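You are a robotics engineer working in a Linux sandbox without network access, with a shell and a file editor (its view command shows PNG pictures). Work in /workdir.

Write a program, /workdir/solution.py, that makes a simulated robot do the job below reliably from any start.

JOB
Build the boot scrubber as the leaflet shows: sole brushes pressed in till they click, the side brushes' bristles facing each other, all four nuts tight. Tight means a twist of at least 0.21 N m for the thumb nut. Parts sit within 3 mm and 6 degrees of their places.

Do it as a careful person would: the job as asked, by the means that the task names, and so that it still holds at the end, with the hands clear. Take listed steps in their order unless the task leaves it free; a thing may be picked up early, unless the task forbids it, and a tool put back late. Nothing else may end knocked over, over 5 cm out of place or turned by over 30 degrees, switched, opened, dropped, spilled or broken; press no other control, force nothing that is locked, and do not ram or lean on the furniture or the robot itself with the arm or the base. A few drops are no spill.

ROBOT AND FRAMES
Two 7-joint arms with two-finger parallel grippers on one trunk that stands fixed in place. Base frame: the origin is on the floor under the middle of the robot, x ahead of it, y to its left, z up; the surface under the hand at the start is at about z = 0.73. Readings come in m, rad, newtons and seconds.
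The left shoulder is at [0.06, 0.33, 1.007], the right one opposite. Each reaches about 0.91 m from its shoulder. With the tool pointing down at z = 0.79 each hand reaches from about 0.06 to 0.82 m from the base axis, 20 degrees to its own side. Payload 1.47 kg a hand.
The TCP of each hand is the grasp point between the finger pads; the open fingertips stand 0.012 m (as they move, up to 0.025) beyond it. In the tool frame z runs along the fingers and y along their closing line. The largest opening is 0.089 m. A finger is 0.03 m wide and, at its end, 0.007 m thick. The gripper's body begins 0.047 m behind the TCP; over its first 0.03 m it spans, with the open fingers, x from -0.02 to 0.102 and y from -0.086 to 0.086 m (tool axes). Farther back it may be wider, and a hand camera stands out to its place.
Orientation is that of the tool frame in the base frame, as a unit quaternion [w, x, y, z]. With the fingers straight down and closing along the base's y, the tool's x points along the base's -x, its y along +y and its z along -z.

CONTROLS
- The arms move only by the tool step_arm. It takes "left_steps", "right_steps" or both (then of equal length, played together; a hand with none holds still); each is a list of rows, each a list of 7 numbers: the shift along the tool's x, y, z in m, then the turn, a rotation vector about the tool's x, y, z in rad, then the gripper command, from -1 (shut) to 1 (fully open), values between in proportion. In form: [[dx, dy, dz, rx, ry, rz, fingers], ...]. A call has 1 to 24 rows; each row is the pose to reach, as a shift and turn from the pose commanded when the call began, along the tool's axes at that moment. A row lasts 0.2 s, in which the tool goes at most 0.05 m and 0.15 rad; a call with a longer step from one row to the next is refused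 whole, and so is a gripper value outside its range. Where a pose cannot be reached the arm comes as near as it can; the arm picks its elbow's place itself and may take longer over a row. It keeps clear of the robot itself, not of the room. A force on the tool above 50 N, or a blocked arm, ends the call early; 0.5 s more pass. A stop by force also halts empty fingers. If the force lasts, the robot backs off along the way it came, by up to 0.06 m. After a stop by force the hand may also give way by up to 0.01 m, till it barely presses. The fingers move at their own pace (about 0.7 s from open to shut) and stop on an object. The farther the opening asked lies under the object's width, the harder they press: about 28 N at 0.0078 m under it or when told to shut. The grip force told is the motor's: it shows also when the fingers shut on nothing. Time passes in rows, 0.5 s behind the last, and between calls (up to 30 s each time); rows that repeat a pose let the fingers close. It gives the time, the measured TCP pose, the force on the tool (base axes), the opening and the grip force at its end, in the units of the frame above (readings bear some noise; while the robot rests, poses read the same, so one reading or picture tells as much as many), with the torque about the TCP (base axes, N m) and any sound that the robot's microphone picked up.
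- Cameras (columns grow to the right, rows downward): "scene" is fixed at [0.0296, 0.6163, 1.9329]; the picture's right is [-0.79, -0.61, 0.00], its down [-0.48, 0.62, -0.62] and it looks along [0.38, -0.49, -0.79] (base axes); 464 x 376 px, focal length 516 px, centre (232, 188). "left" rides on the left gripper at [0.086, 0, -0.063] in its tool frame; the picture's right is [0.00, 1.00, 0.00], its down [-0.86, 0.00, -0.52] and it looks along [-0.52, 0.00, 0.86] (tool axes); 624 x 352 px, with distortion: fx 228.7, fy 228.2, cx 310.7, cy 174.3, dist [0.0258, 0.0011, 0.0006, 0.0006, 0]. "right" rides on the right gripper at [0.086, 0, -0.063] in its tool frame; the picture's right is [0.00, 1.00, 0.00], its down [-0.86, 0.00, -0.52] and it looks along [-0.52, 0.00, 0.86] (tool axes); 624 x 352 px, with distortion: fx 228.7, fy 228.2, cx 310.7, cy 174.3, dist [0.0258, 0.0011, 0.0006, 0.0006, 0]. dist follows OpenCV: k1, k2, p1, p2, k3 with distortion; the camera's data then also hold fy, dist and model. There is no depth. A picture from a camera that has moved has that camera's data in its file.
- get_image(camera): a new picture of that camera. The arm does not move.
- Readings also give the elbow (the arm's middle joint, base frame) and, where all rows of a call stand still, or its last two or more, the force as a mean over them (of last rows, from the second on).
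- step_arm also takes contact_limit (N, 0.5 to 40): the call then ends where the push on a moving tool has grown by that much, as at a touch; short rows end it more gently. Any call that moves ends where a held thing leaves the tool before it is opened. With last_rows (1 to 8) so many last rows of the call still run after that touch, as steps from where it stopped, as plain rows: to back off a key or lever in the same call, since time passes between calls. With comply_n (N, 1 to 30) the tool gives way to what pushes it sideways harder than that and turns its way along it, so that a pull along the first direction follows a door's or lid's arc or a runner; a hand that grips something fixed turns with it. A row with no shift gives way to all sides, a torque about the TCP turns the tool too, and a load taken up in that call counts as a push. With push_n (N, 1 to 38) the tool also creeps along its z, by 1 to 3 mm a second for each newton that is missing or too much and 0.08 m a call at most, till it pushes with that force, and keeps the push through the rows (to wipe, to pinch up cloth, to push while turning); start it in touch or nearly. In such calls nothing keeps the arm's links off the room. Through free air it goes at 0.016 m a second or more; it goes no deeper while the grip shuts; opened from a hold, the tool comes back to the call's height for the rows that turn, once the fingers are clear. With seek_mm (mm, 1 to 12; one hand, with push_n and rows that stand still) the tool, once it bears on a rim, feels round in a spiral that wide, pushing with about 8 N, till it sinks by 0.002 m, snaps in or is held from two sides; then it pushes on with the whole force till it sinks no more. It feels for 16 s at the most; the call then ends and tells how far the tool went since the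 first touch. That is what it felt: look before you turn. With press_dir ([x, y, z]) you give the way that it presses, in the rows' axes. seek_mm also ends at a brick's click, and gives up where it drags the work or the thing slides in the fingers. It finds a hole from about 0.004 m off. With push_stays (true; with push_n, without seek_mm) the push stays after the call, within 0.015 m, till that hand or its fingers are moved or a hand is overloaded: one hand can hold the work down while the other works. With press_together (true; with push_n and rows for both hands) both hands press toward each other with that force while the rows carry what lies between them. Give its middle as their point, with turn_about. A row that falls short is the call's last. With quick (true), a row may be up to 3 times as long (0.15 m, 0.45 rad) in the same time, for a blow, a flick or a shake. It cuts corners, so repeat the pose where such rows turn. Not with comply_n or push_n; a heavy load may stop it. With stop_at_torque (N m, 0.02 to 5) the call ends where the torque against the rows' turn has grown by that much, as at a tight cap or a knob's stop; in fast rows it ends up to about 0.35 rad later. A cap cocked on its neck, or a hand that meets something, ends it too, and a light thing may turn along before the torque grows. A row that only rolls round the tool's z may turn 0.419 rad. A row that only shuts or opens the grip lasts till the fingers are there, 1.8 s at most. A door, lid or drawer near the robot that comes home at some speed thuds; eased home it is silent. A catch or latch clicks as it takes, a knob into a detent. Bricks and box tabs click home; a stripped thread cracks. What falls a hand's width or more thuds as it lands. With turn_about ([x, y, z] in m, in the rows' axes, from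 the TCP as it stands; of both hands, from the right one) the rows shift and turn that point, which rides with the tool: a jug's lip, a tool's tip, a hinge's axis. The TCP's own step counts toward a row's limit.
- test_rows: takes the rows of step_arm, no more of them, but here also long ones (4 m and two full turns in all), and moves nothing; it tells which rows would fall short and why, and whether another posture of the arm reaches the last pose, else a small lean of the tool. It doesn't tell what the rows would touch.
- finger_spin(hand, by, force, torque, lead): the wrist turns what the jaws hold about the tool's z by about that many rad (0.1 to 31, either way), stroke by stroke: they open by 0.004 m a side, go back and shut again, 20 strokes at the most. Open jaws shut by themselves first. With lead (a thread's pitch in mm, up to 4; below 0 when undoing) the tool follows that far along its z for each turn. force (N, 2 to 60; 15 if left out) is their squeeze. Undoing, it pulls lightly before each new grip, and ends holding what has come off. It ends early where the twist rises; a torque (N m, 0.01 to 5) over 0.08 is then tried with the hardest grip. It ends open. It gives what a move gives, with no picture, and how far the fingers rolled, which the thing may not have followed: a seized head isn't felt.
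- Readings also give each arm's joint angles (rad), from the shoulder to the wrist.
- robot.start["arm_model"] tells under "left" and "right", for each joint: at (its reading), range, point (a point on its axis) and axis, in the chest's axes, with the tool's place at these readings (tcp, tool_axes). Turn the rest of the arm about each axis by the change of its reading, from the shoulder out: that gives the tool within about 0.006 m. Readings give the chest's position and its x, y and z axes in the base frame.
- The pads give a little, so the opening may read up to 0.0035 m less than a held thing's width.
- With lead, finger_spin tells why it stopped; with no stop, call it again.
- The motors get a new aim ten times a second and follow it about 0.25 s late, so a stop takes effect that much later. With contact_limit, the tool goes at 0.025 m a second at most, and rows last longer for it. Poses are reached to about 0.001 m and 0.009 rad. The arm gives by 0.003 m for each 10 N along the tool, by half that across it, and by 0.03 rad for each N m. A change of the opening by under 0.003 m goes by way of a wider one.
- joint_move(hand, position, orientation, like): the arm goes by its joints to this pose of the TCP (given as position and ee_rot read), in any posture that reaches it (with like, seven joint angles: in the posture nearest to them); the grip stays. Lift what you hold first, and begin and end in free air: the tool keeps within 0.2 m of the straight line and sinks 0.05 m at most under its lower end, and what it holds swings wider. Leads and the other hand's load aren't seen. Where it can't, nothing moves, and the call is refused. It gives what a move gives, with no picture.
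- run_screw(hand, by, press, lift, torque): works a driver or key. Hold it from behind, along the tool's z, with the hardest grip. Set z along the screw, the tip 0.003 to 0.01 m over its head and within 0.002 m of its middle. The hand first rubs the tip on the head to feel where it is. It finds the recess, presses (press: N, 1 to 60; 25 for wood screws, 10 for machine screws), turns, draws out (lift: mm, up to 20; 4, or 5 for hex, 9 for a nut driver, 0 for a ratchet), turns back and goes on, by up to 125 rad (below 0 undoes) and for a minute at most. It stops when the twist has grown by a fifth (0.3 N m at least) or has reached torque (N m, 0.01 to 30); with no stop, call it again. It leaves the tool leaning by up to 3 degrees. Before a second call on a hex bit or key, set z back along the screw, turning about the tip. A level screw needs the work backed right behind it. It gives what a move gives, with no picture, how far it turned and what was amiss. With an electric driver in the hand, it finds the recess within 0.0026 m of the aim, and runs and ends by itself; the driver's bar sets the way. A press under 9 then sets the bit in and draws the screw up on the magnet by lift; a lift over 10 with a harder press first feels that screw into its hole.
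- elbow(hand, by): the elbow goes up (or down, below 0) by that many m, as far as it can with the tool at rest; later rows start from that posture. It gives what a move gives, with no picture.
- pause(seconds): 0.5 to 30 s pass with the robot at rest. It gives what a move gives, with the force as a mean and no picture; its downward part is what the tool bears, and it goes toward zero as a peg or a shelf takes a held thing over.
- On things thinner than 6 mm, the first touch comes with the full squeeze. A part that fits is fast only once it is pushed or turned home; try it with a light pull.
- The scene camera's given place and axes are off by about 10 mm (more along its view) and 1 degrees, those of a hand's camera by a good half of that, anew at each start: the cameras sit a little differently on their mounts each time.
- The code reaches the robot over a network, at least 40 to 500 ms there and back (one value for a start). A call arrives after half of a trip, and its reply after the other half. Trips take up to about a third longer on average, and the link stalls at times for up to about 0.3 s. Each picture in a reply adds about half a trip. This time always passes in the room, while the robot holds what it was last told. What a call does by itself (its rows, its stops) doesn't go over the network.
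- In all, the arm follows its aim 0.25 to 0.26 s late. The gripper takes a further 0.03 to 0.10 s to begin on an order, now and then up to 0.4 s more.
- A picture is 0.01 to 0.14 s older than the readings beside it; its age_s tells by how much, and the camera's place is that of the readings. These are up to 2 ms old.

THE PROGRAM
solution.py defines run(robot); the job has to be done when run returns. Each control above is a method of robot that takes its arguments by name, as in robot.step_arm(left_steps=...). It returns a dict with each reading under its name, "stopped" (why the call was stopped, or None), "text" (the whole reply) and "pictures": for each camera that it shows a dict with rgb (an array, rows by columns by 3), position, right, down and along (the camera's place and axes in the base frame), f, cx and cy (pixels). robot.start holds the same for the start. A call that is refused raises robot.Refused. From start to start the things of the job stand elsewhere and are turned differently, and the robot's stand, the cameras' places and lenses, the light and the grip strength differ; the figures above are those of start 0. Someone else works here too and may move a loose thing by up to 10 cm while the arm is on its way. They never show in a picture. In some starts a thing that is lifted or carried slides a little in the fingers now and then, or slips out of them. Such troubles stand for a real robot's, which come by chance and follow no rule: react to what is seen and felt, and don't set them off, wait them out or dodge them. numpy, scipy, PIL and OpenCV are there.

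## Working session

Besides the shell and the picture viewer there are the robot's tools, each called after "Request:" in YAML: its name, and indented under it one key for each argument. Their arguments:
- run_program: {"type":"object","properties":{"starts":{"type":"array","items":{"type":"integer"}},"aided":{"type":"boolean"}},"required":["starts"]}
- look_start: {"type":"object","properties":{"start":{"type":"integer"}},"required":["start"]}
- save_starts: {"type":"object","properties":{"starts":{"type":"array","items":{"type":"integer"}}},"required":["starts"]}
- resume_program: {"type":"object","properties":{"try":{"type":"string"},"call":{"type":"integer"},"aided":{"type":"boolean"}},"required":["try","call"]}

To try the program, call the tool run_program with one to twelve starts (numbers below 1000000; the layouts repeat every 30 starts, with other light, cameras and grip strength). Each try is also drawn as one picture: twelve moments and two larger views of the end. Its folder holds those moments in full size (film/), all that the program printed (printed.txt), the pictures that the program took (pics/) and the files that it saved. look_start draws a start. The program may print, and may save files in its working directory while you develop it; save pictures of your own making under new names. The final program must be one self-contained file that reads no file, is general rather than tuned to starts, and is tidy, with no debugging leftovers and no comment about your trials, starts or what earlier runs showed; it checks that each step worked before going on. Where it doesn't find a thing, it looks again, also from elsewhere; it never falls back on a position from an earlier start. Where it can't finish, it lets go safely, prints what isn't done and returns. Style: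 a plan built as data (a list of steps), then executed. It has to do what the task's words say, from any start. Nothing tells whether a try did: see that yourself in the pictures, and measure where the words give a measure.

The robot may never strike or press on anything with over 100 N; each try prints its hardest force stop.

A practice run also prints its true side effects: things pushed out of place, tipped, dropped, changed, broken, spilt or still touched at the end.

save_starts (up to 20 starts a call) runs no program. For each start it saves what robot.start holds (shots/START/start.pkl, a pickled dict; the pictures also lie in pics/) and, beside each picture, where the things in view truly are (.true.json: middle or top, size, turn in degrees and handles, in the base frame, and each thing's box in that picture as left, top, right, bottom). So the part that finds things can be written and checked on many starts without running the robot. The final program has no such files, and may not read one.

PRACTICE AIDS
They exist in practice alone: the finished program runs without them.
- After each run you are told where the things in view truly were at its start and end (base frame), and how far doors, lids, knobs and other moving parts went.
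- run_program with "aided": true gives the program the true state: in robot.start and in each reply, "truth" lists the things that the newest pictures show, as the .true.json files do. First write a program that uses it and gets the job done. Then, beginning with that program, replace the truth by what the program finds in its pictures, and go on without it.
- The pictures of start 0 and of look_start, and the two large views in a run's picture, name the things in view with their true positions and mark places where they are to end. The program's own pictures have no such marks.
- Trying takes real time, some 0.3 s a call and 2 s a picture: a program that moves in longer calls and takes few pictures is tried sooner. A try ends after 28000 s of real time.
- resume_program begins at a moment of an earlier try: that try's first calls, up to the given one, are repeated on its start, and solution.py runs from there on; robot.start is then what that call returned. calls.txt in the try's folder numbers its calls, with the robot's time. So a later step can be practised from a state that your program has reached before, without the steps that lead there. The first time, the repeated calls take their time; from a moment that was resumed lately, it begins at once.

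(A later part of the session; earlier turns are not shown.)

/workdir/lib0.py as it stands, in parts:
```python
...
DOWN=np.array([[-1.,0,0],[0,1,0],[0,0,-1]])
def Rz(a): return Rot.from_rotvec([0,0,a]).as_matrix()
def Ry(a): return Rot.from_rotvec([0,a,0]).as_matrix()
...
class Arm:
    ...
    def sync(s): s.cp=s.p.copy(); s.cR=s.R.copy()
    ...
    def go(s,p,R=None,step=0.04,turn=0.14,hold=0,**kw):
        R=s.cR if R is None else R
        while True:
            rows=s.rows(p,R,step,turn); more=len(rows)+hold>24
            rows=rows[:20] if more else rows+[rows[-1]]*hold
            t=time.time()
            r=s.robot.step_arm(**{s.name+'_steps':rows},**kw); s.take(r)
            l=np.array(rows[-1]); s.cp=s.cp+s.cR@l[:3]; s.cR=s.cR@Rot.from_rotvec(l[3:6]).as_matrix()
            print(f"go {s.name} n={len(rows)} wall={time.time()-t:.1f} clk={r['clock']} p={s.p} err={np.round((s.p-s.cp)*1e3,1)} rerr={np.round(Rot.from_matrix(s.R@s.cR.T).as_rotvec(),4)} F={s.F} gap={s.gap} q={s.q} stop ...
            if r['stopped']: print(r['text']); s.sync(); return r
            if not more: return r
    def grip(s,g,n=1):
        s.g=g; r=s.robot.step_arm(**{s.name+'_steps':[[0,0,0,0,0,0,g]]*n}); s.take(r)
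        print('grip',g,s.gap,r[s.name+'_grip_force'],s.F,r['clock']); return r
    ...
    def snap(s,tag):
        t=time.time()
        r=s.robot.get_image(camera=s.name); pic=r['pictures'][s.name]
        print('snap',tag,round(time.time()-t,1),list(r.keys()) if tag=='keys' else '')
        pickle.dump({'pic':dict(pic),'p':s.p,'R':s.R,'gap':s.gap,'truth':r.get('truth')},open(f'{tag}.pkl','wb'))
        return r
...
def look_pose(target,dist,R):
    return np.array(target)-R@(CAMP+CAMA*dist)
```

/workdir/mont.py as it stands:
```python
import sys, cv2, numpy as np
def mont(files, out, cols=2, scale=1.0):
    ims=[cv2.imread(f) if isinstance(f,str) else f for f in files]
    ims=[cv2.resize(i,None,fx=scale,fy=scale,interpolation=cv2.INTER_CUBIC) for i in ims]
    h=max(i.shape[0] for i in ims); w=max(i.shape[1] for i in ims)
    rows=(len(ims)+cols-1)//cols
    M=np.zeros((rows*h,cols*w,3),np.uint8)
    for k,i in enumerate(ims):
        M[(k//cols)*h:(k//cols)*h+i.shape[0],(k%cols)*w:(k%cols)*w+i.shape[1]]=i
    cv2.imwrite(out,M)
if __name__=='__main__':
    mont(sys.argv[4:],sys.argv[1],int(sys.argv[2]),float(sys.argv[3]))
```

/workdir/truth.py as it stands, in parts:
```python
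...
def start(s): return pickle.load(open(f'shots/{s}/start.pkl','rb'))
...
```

Request:
run_program:
  starts: [0]
  aided: true

```text
start 0: the program ran to its end; ended at 23 s after 24 calls; force stops 0; side effects: none; picture: runs/004_start0/film.png
truly, at the start (base frame, m): spacer sleeve middle [0.369, 0.091, 0.764], turned -116.0 degrees; spacer sleeve middle [0.36, 0.04, 0.764], turned 126.0 degrees; spacer sleeve middle [0.7, 0.249, 0.764], turned 79.0 degrees; spacer sleeve middle [0.581, 0.184, 0.764], turned 35.0 degrees; side brush middle [0.598, -0.285, 0.762], turned 0.0 degrees; mud bar middle [0.46, -0.305, 0.766], turned -90.0 degrees; side brush middle [0.748, -0.34, 0.755], turned 173.0 degrees; mud bar middle [0.53, -0.305, 0.766], turned -90.0 degrees; sole brush middle [0.48, 0.275, 0.762], turned -90.0 degrees; sole brush middle [0.565, 0.275, 0.762], turned -90.0 degrees; sole brush middle [0.65, 0.275, 0.762], turned -90.0 degrees; thumb nut middle [0.394, -0.468, 0.738], turned 166.0 degrees; thumb nut middle [0.466, -0.165, 0.75], turned -122.0 degrees; thumb nut middle [0.415, -0.191, 0.75], turned 0.0 degrees; thumb nut middle [0.407, -0.35, 0.75], turned 51.0 degrees; boot scrubber base middle [0.565, -0.005, 0.796], turned -90.0 degrees
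truly, at the end (base frame, m): spacer sleeve middle [0.369, 0.091, 0.764], turned -116.0 degrees; spacer sleeve middle [0.36, 0.04, 0.764], turned 126.0 degrees; spacer sleeve middle [0.7, 0.249, 0.764], turned 79.0 degrees; spacer sleeve middle [0.581, 0.184, 0.764], turned 35.0 degrees; side brush middle [0.598, -0.285, 0.762], turned 0.0 degrees; mud bar middle [0.46, -0.305, 0.766], turned -90.0 degrees; side brush middle [0.748, -0.34, 0.755], turned 173.0 degrees; mud bar middle [0.53, -0.305, 0.766], turned -90.0 degrees; sole brush middle [0.48, 0.275, 0.762], turned -90.0 degrees; sole brush middle [0.565, 0.275, 0.762], turned -90.0 degrees; sole brush middle [0.65, 0.275, 0.762], turned -90.0 degrees; thumb nut middle [0.394, -0.468, 0.738], turned 166.0 degrees; thumb nut middle [0.466, -0.165, 0.75], turned -122.0 degrees; thumb nut middle [0.415, -0.191, 0.75], turned 0.0 degrees; thumb nut middle [0.407, -0.35, 0.75], turned 51.0 degrees; blue work board middle [0.53, -0.005, 0.743], turned -90.0 degrees
ll=3.1 clk=5.2 p=[ 0.6994 -0.1115  0.9297] err=[-0.6 -1.5 -0.3] rerr=[0.     0.0014 0.    ] F=[ 0.3 -0.9 -1.2] gap=0.0888 q=[ 0.799  0.476 -0.492  1.796  0.021  0.408 -2.747] stop=None pics=[]
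snap leafa0 1.5 
go right n=4 wall=1.7 clk=6.9 p=[ 0.6994 -0.0205  0.9295] err=[-0.6 -0.5 -0.5] rerr=[0.     0.0008 0.    ] F=[-0.4  1.2  0.3] gap=0.0888 q=[ 0.883  0.604 -0.475  1.59  -0.023  0.52  -2.578] stop=None pics=[]
snap leafa1 1.3 
go right n=4 wall=1.7 clk=8.7 p=[0.7005 0.07   0.9283] err=[ 0.5 -0.  -1.7] rerr=[0.     0.0008 0.    ] F=[-0.2 -0.2  0.4] gap=0.0888 q=[ 9.340e-01  7.960e-01 -4.690e-01  1.269e+00 -2.000e-03  6.860e-01
 -2.471e+00] stop=None pics=[]
snap leafa2 1.2 
go right n=3 wall=1.4 clk=10.2 p=[0.7019 0.1477 0.9288] err=[ 1.9 -2.3 -1.2] rerr=[0.     0.0014 0.    ] F=[ 0.3 -0.3  0.5] gap=0.0888 q=[ 0.888  1.073 -0.422  0.742  0.003  0.948 -2.386] stop=None pics=[]
snap leafa3 1.1 
go right n=3 wall=2.1 clk=12.1 p=[0.7053 0.1406 0.9114] err=[-9.7 10.6 36.4] rerr=[ 0.0023 -0.1623 -0.0017] F=[0.3 0.7 0.8] gap=0.0888 q=[ 0.789  1.225 -0.363  0.447  0.045  1.129 -2.429] stop=None pics=[]
snap leafb0 1.3 
go right n=4 wall=2.3 clk=14.6 p=[0.7062 0.0524 0.9083] err=[-8.8 12.4 33.3] rerr=[ 0.0003 -0.1599 -0.002 ] F=[ 0.4 -0.2  0.6] gap=0.0888 q=[ 0.829  0.819 -0.372  1.22   0.009  0.756 -2.524] stop=None pics=[]
snap leafb1 1.2 
go right n=4 wall=1.6 clk=16.2 p=[ 0.7046 -0.0285  0.9086] err=[-10.4  11.5  33.6] rerr=[ 0.0023 -0.1623 -0.0017] F=[ 0.4 -1.  -0.7] gap=0.0888 q=[ 0.791  0.651 -0.396  1.513  0.024  0.607 -2.641] stop=None pics=[]
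snap leafb2 1.5 
go right n=3 wall=1.4 clk=17.7 p=[ 0.7039 -0.1079  0.9121] err=[-11.1  12.1  37.1] rerr=[ 0.0023 -0.1623 -0.0017] F=[ 0.   0.  -0.2] gap=0.0888 q=[ 0.712  0.531 -0.407  1.7    0.056  0.515 -2.784] stop=None pics=[]
snap leafb3 1.1 
go right n=6 wall=1.9 clk=19.9 p=[0.5817 0.0122 0.946 ] err=[-18.3  12.2  16. ] rerr=[ 0.002  -0.1641 -0.002 ] F=[-0.2  0.3  0. ] gap=0.0888 q=[ 0.859  0.452 -0.309  1.562  0.052  1.009 -2.576] stop=None pics=[]
snap base0 1.2 
go right n=3 wall=1.5 clk=21.3 p=[0.5512 0.0135 0.8918] err=[-8.8 13.5 11.8] rerr=[ 0.004  -0.1661 -0.002 ] F=[ 0.8 -0.2 -0.2] gap=0.0888 q=[ 0.929  0.428 -0.332  1.763  0.054  0.838 -2.539] stop=None pics=[]
snap base1 1.7 
go right n=4 wall=1.7 clk=23.0 p=[0.4715 0.0137 0.8793] err=[-8.5 13.7 -0.7] rerr=[ 0.002  -0.1641 -0.002 ] F=[ 0.3 -0.5 -0.2] gap=0.0888 q=[ 1.03   0.25  -0.314  2.046 -0.047  0.733 -2.379] stop=None pics=[]
snap base2 1.3
```

```bash
cd /workdir; ls runs/004_start0 runs/004_start0/*/; head -c 5000 runs/004_start0/printed.txt; cat runs/004_start0/calls.txt | head -30
```

```text
runs/004_start0:
base0.pkl
base1.pkl
base2.pkl
calls.txt
film
film.png
keys.pkl
leafa0.pkl
leafa1.pkl
leafa2.pkl
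leafa3.pkl
leafb0.pkl
leafb1.pkl
leafb2.pkl
leafb3.pkl
pics
printed.txt
solution.py

runs/004_start0/film/:
00_0s.png
01_0s.png
02_5s.png
03_5s.png
04_10s.png
05_10s.png
06_16s.png
07_16s.png
08_21s.png
09_21s.png
10_23s.png
11_23s.png

runs/004_start0/pics/:
000_left.json
000_left.png
000_right.json
000_right.png
000_scene.json
000_scene.png
002_right.json
002_right.png
005_right.json
005_right.png
007_right.json
007_right.png
009_right.json
009_right.png
011_right.json
011_right.png
014_right.json
014_right.png
016_right.json
016_right.png
019_right.json
019_right.png
021_right.json
021_right.png
023_right.json
023_right.png
026_right.json
026_right.png
028_right.json
028_right.png
<class '__main__.Robot'> ['Refused', 'start']
go left n=7 wall=2.4 clk=2.1 p=[0.3993 0.4198 1.0299] err=[-0.7 -0.2 -0.1] rerr=[-0.004  0.     0.   ] F=[0.2 0.4 0.7] gap=0.0885 q=[ 0.592 -0.585 -0.672  2.264 -0.354  1.368 -3.061] stop=None pics=[]
clock: 2.1
left_position: [0.3993, 0.4198, 1.0299]
left_ee_rot: [0.0, 0.0, 1.0, -0.002]
left_contact_force: [0.2, 0.4, 0.7]
left_ft_torque: [0.02, 0.0, 0.02]
left_finger_gap: 0.0885
left_grip_force: 0.1
left_joint angles: [0.592, -0.585, -0.672, 2.264, -0.354, 1.368, -3.061]
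left_elbow: [-0.0274, 0.4269, 1.2746]
right_position: [0.3741, -0.1169, 1.0909]
right_ee_rot: [0.0, 0.0, 1.0, 0.0]
right_contact_force: [-0.4, 0.4, 0.3]
right_ft_torque: [0.02, 0.0, 0.0]
right_finger_gap: 0.0888
right_grip_force: 0.0
right_joint angles: [1.054, -0.361, -0.37, 2.019, -0.129, 1.463, -2.421]
right_elbow: [0.0455, -0.3899, 1.298]
left joints allow a turn about the tool's z of: [0.873, -6.283]
chest position: [0.0001, -0.0, 1.0071]
chest axes: [[1.0, 0.0, 0.0], [0.0, 1.0, 0.0001], [0.0, -0.0001, 1.0]]
['stopped', 'text', 'clock', 'left_position', 'left_ee_rot', 'left_contact_force', 'left_ft_torque', 'left_finger_gap', 'left_grip_force', 'left_joint angles', 'left_elbow', 'right_position', 'right_ee_rot', 'right_contact_force', 'right_ft_torque', 'right_finger_gap', 'right_grip_force', 'right_joint angles', 'right_elbow', "left joints allow a turn about the tool's z of", 'chest position', 'chest axes', 'truth', 'pictures']
<class 'dict'>
snap keys 1.3 ['stopped', 'text', 'taken', 'truth', 'pictures']
taken
go right n=11 wall=3.1 clk=5.2 p=[ 0.6994 -0.1115  0.9297] err=[-0.6 -1.5 -0.3] rerr=[0.     0.0014 0.    ] F=[ 0.3 -0.9 -1.2] gap=0.0888 q=[ 0.799  0.476 -0.492  1.796  0.021  0.408 -2.747] stop=None pics=[]
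snap leafa0 1.5 
go right n=4 wall=1.7 clk=6.9 p=[ 0.6994 -0.0205  0.9295] err=[-0.6 -0.5 -0.5] rerr=[0.     0.0008 0.    ] F=[-0.4  1.2  0.3] gap=0.0888 q=[ 0.883  0.604 -0.475  1.59  -0.023  0.52  -2.578] stop=None pics=[]
snap leafa1 1.3 
go right n=4 wall=1.7 clk=8.7 p=[0.7005 0.07   0.9283] err=[ 0.5 -0.  -1.7] rerr=[0.     0.0008 0.    ] F=[-0.2 -0.2  0.4] gap=0.0888 q=[ 9.340e-01  7.960e-01 -4.690e-01  1.269e+00 -2.000e-03  6.860e-01
 -2.471e+00] stop=None pics=[]
snap leafa2 1.2 
go right n=3 wall=1.4 clk=10.2 p=[0.7019 0.1477 0.9288] err=[ 1.9 -2.3 -1.2] rerr=[0.     0.0014 0.    ] F=[ 0.3 -0.3  0.5] gap=0.0888 q=[ 0.888  1.073 -0.422  0.742  0.003  0.948 -2.386] stop=None pics=[]
snap leafa3 1.1 
go right n=3 wall=2.1 clk=12.1 p=[0.7053 0.1406 0.9114] err=[-9.7 10.6 36.4] rerr=[ 0.0023 -0.1623 -0.0017] F=[0.3 0.7 0.8] gap=0.0888 q=[ 0.789  1.225 -0.363  0.447  0.045  1.129 -2.429] stop=None pics=[]
snap leafb0 1.3 
go right n=4 wall=2.3 clk=14.6 p=[0.7062 0.0524 0.9083] err=[-8.8 12.4 33.3] rerr=[ 0.0003 -0.1599 -0.002 ] F=[ 0.4 -0.2  0.6] gap=0.0888 q=[ 0.829  0.819 -0.372  1.22   0.009  0.756 -2.524] stop=None pics=[]
snap leafb1 1.2 
go right n=4 wall=1.6 clk=16.2 p=[ 0.7046 -0.0285  0.9086] err=[-10.4  11.5  33.6] rerr=[ 0.0023 -0.1623 -0.0017] F=[ 0.4 -1.  -0.7] gap=0.0888 q=[ 0.791  0.651 -0.396  1.513  0.024  0.607 -2.641] stop=None pics=[]
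snap leafb2 1.5 
go right n=3 wall=1.4 clk=17.7 p=[ 0.7039 -0.1079  0.9121] err=[-11.1  12.1  37.1] rerr=[ 0.0023 -0.1623 -0.0017] F=[ 0.   0.  -0.2] gap=0.0888 q=[ 0.712  0.531 -0.407  1.7    0.056  0.515 -2.784] stop=None pics=[]
snap leafb3 1.1 
go right n=6 wall=1.9 clk=19.9 p=[0.5817 0.0122 0.946 ] err=[-18.3  12.2  16. ] rerr=[ 0.002  -0.1641 -0.002 ] F=[-0.2  0.3  0. ] gap=0.0888 q=[ 0.859  0.452 -0.309  1.562  0.052  1.009 -2.576] stop=None pics=[]
snap base0 1.2 
go right n=3 wall=1.5 clk=21.3 p=[0.5512 0.0135 0.8918] err=[-8.8 13.5 11.8] rerr=[ 0.004  -0.1661 -0.002 ] F=[ 0.8 -0.2 -0.2] gap=0.0888 q=[ 0.929  0.428 -0.332  1.763  0.054  0.838 -2.539] stop=None pics=[]
snap base1 1.7 
go right n=4 wall=1.7 clk=23.0 p=[0.4715 0.0137 0.8793] err=[-8.5 13.7 -0.7] rerr=[ 0.002  -0.1641 -0.002 ] F=[ 0.3 -0.5 -0.2] gap=0.0888 q=[ 1.03   0.25  -0.314  2.046 -0.047  0.733 -2.379] stop=None pics=[]
snap base2 1.3 
1 2.1 s step_arm
2 2.2 s get_image
3 5.2 s step_arm
4 5.3 s get_image
5 6.9 s step_arm
6 7.0 s get_image
7 8.7 s step_arm
8 8.9 s get_image
9 10.2 s step_arm
10 10.3 s get_image
11 12.1 s step_arm
12 12.2 s get_image
13 14.6 s step_arm
14 14.7 s get_image
15 16.2 s step_arm
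16 16.3 s get_image
17 17.7 s step_arm
18 17.8 s get_image
19 19.9 s step_arm
20 20.0 s get_image
21 21.3 s step_arm
22 21.5 s get_image
23 23.0 s step_arm
24 23.1 s get_image
```

View /workdir/runs/004_start0/film.png

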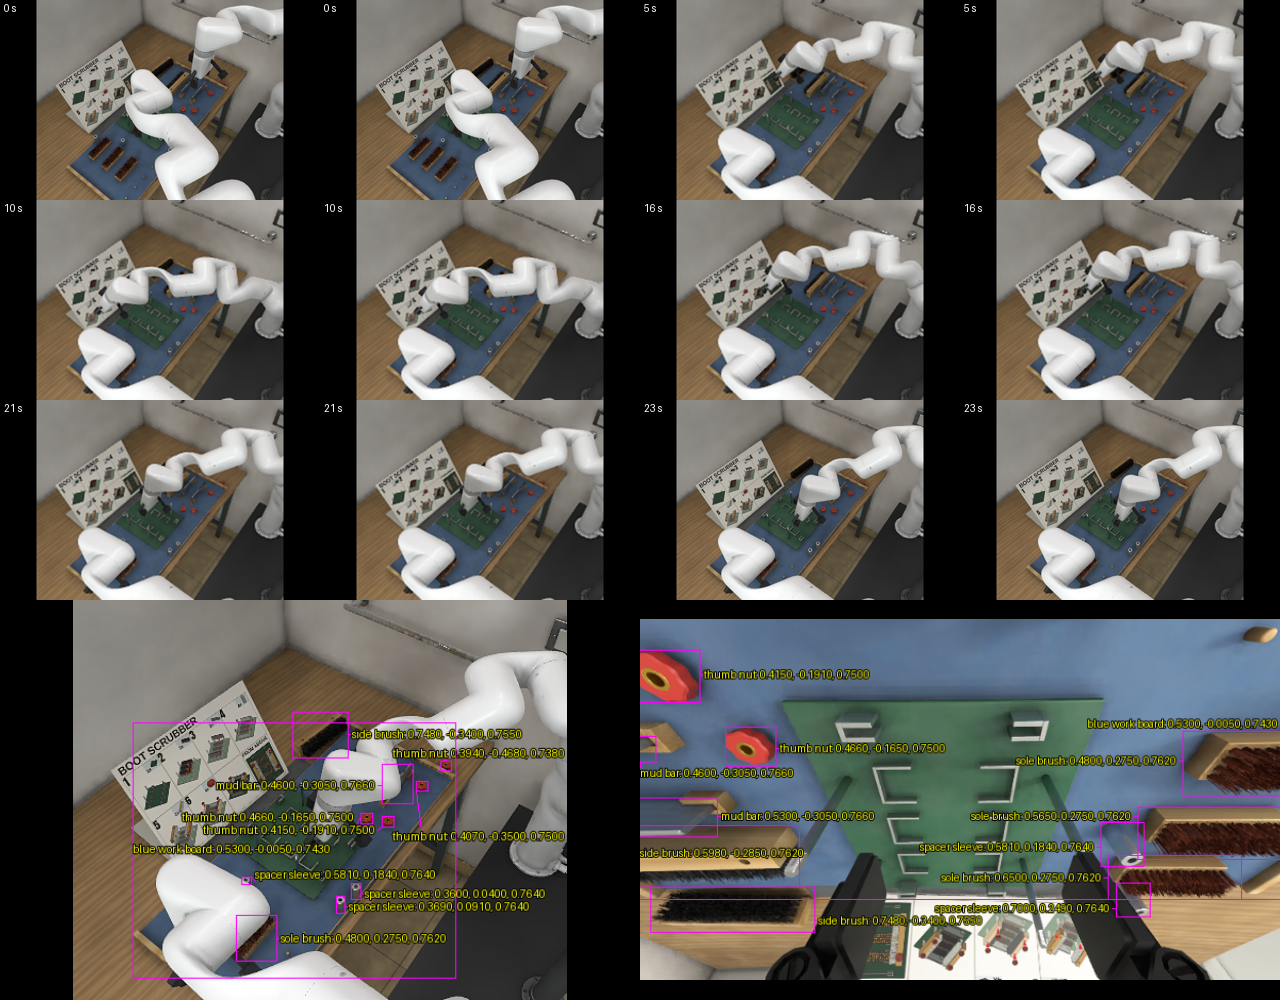

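```bash
cd /workdir; python3 - <<'E'
import pickle,cv2
from mont import mont
def im(t,run='runs/004_start0'): return cv2.rotate(cv2.cvtColor(pickle.load(open(f'{run}/{t}.pkl','rb'))['pic']['rgb'],cv2.COLOR_RGB2BGR),cv2.ROTATE_180)
mont([im(f'leafa{i}') for i in (3,2,1,0)],'v/a.png',2,1.5)
mont([im(f'base{i}') for i in (0,1)],'v/b.png',1,2.5)
E
```

```text
(no output)
```

View /workdir/v/a.png

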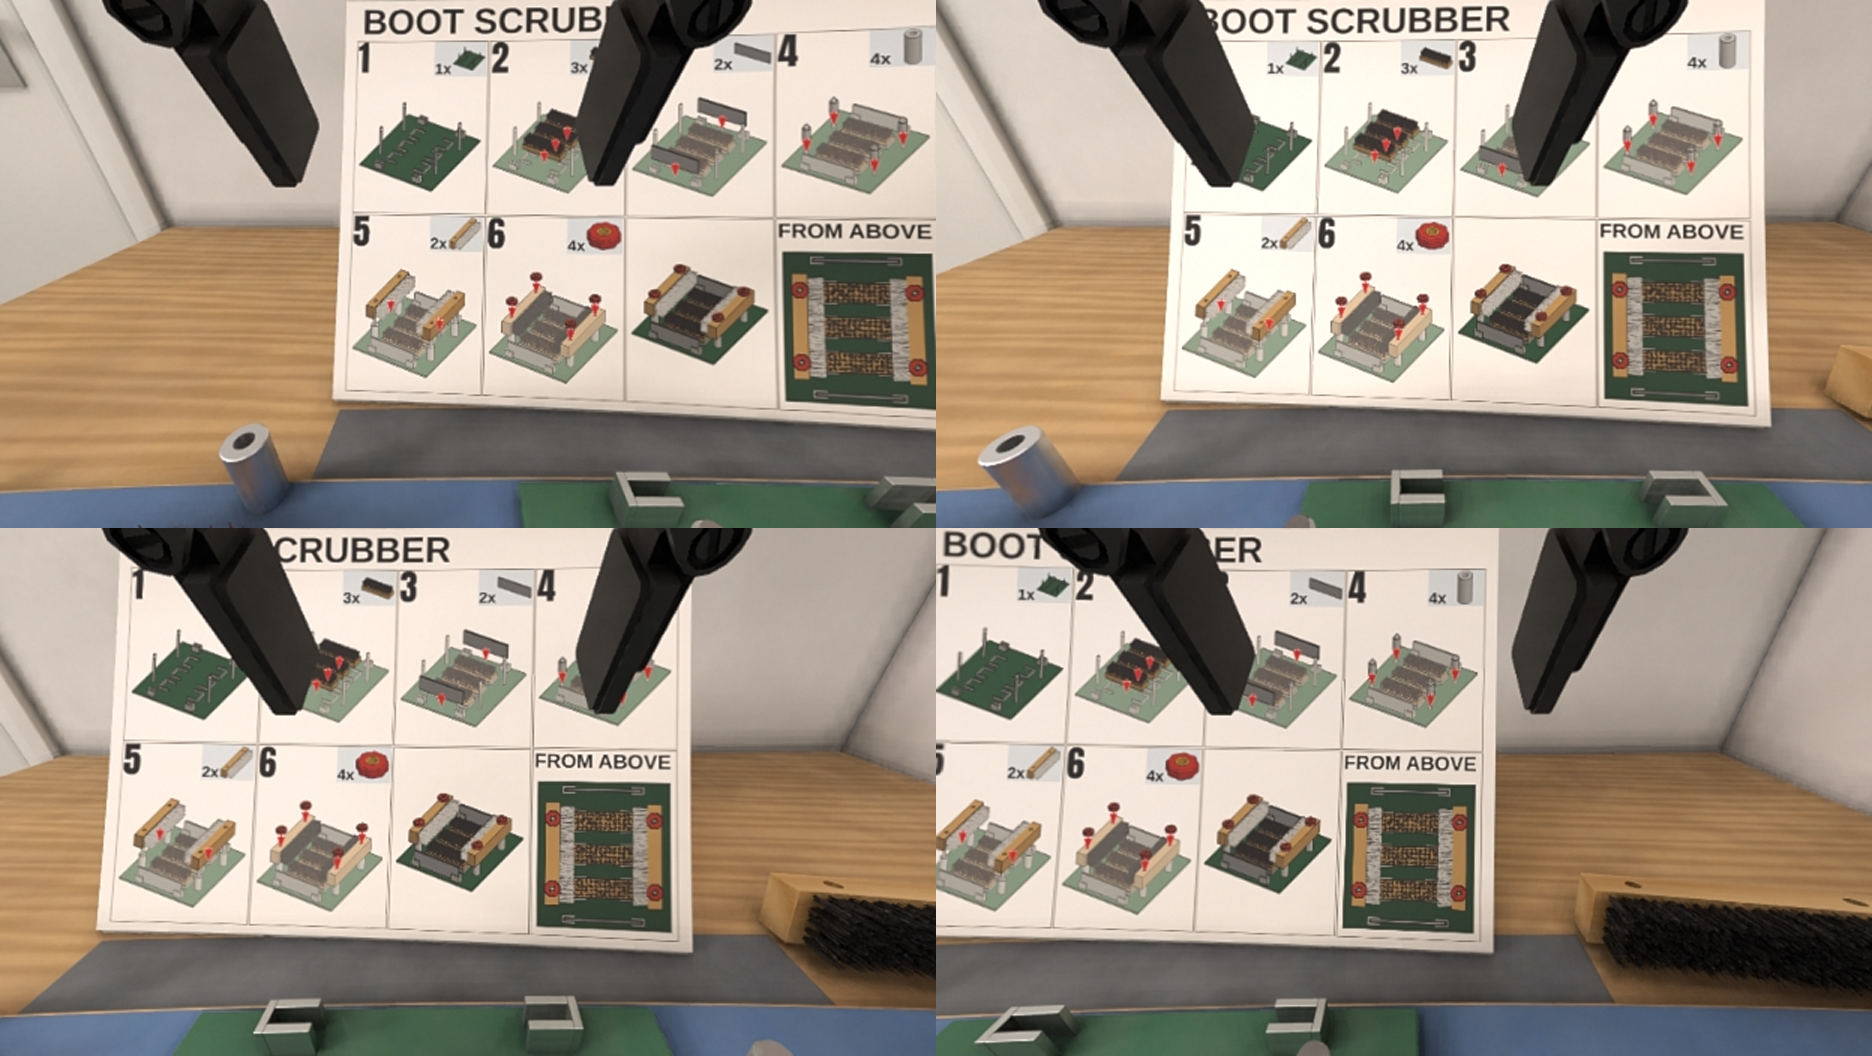

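View /workdir/v/b.png

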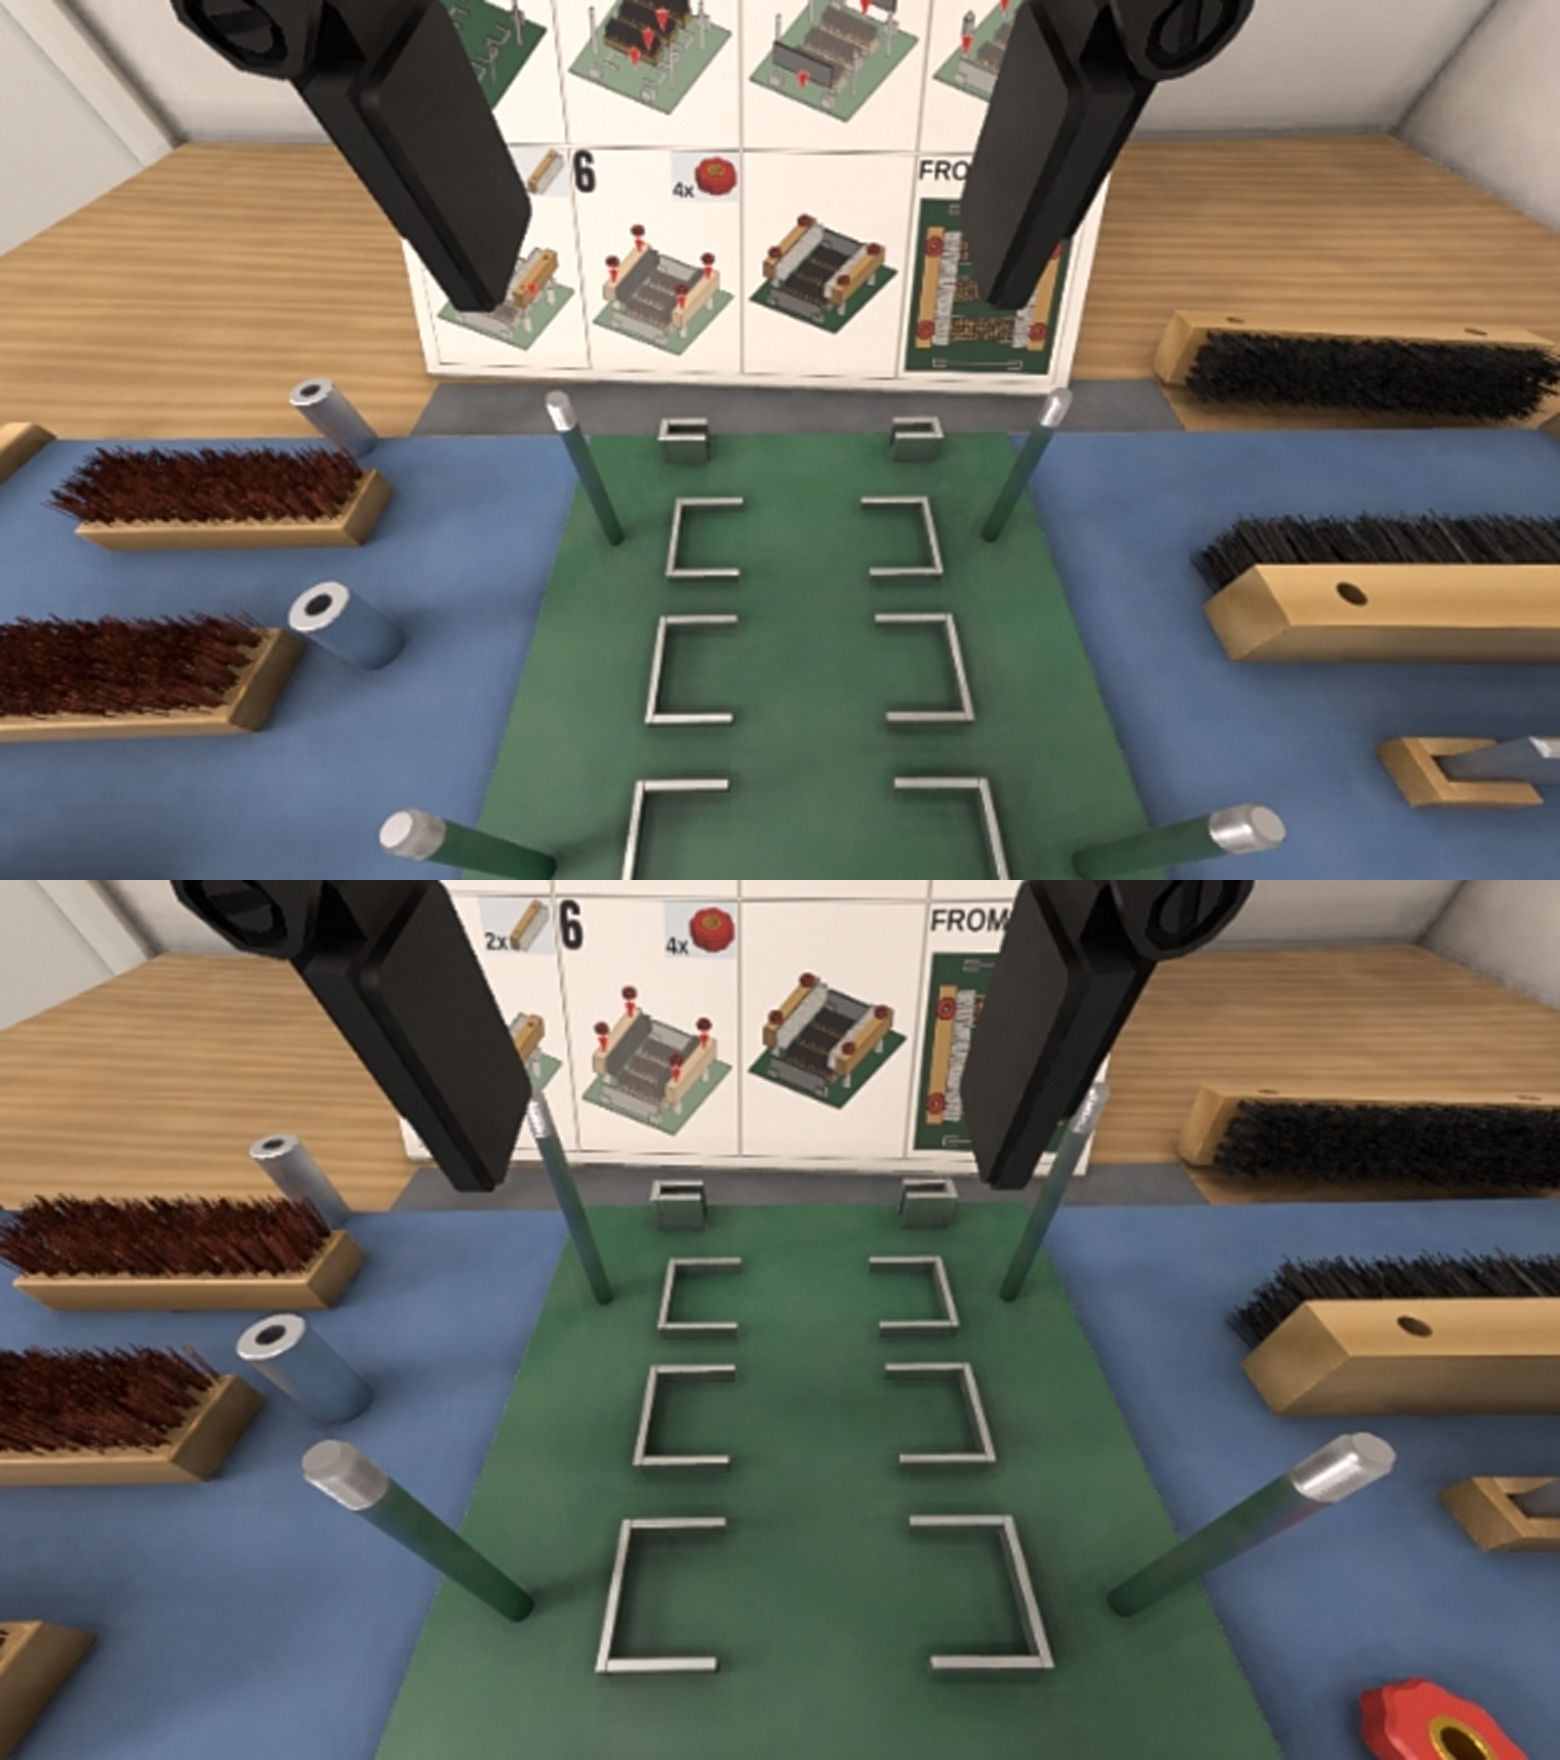

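```bash
cd /workdir; python3 - <<'E'
s=open('lib0.py').read()
s=s.replace("            if not more: return r\n","            if np.linalg.norm(s.p-s.cp)>0.004: print('SHORT'); s.sync(); return r\n            if not more: return r\n")
s=s.replace("print('snap',tag,round(time.time()-t,1),list(r.keys()) if tag=='keys' else '')\n        ","")
s+='''
def things(r,name): return [t for t in r['truth'] if t['name']==name]
def yaw_to(a,p,yaw,pitch=0,**kw):
    cur=getattr(a,'yaw',0.); cp=getattr(a,'pitch',0.); n=int(np.ceil(abs(yaw-cur)/2.0)) or 1; p0=a.cp.copy()
    for i in range(1,n+1):
        f=i/n
        a.go(p0+(np.array(p)-p0)*f,Rz(cur+(yaw-cur)*f)@Ry(cp+(pitch-cp)*f)@DOWN,**kw)
    a.yaw=yaw; a.pitch=pitch
def view(a,tag,target,dist,yaw,pitch):
    R=Rz(yaw)@Ry(pitch)@DOWN
    yaw_to(a,look_pose(target,dist,R),yaw,pitch,hold=1); a.snap(tag)
'''
open('lib0.py','w').write(s)
E
cat lib0.py > solution.py; cat >> solution.py <<'E'
def run(robot):
    L=Arm(robot,'left'); Rr=Arm(robot,'right')
    print(type(robot.start['truth']), str(robot.start['truth'])[:300])
    T=robot.start['truth']
    B=np.array([t for t in T if t['name'].startswith('boot')][0]['centre']); B[2]=0.75
    L.go([0.40,0.42,1.03],DOWN)
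    if abs(B[1]+0.005)<0.01 and B[0]>0.55:
        k=0
        for (dx,dy,dist,yaw,pitch) in [(0,0,.3,0,0),(-.03,0,.25,0,.3),(-.07,0,.22,0,.5),(0,0,.25,-.8,.1),(0,0,.24,-1.57,0),(0,-.03,.26,-1.57,.5),(0,0,.27,-2.4,.2),(-.04,0,.24,-3.14,.5),(0.04,0,.24,-3.14,.5),(0,0,.25,-3.9,.3),(0,0,.24,-4.71,0),(-.06,-.05,.24,-4.71,0.2)]:
            view(Rr,f'calR{k}',B+[dx,dy,0],dist,yaw,pitch); k+=1
        view(Rr,'nut0',[0.415,-0.191,0.75],.20,-4.71,0)
        view(Rr,'nut1',[0.415,-0.191,0.75],.13,-4.71,0.3)
        view(Rr,'bar0',[0.49,-0.305,0.76],.2,-4.71,0.2)
        view(Rr,'side0',[0.598,-0.285,0.76],.2,-3.14,0.4)
        view(Rr,'side1',[0.598,-0.285,0.76],.17,-1.57,0.0)
        view(Rr,'side2',[0.598,-0.285,0.76],.17,0,0.0)
        view(Rr,'bar1',[0.46,-0.305,0.76],.16,0,0.0)
        Rr.go([0.40,-0.42,1.03],DOWN)
        k=0
        for (dx,dy,dist,yaw,pitch) in [(0,0,.3,0,0),(-.03,0,.25,0,.3),(0,0,.25,.8,.1),(0,0,.24,1.57,0),(0,.03,.26,1.57,.5),(0,0,.24,3.14,.5),(0,0,.24,4.71,0)]:
            view(L,f'calL{k}',B+[dx,dy,0],dist,yaw,pitch); k+=1
        view(L,'sole0',[0.565,0.275,0.76],.15,4.71,0)
        view(L,'sole1',[0.565,0.275,0.76],.16,3.14,0.5)
        view(L,'sleeve0',[0.369,0.091,0.77],.16,3.14,0.5)
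        view(L,'sleeve1',[0.369,0.091,0.77],.15,1.57,0.)
        view(L,'sole2',[0.48,0.275,0.76],.15,0,0)
        # look at the other gripper
        L.go([0.45,0.16,1.0],DOWN); 
        Rr.go([0.42,-0.22,0.98],DOWN)
        yaw_to(L,[0.42,0.05,1.0],0,0)
        yaw_to(Rr,[0.42,-0.2,0.98],0.0,0)
        yaw_to(L,[0.42,0.12,1.0],3.0,0)
        yaw_to(L,[0.40,0.0,0.99],4.71,-0.7,hold=1); L.snap('gripA')
        Rr.grip(0.0); L.snap('gripB')
        yaw_to(Rr,[0.42,-0.24,0.98],-1.57,0,hold=1); L.snap('gripC')
        Rr.grip(-1.0); L.snap('gripD')
        Rr.grip(1.0); L.snap('gripE')
    else:
        k=0
        for t in T:
            if t['name']=='thumb nut' and t['tilt']:
                c=t['centre']
                Rr.go(Rr.cp+[0,0,0.98-Rr.cp[2]])
                for yaw,pitch in [(-1.57,0),(-2.4,0),(-3.14,0.5),(-3.14,-.1),(-4.2,0),(-4.71,0)]:
                    view(Rr,f'nutT{k}',c,.15,yaw,pitch); k+=1
E
```

```text
(no output)
```

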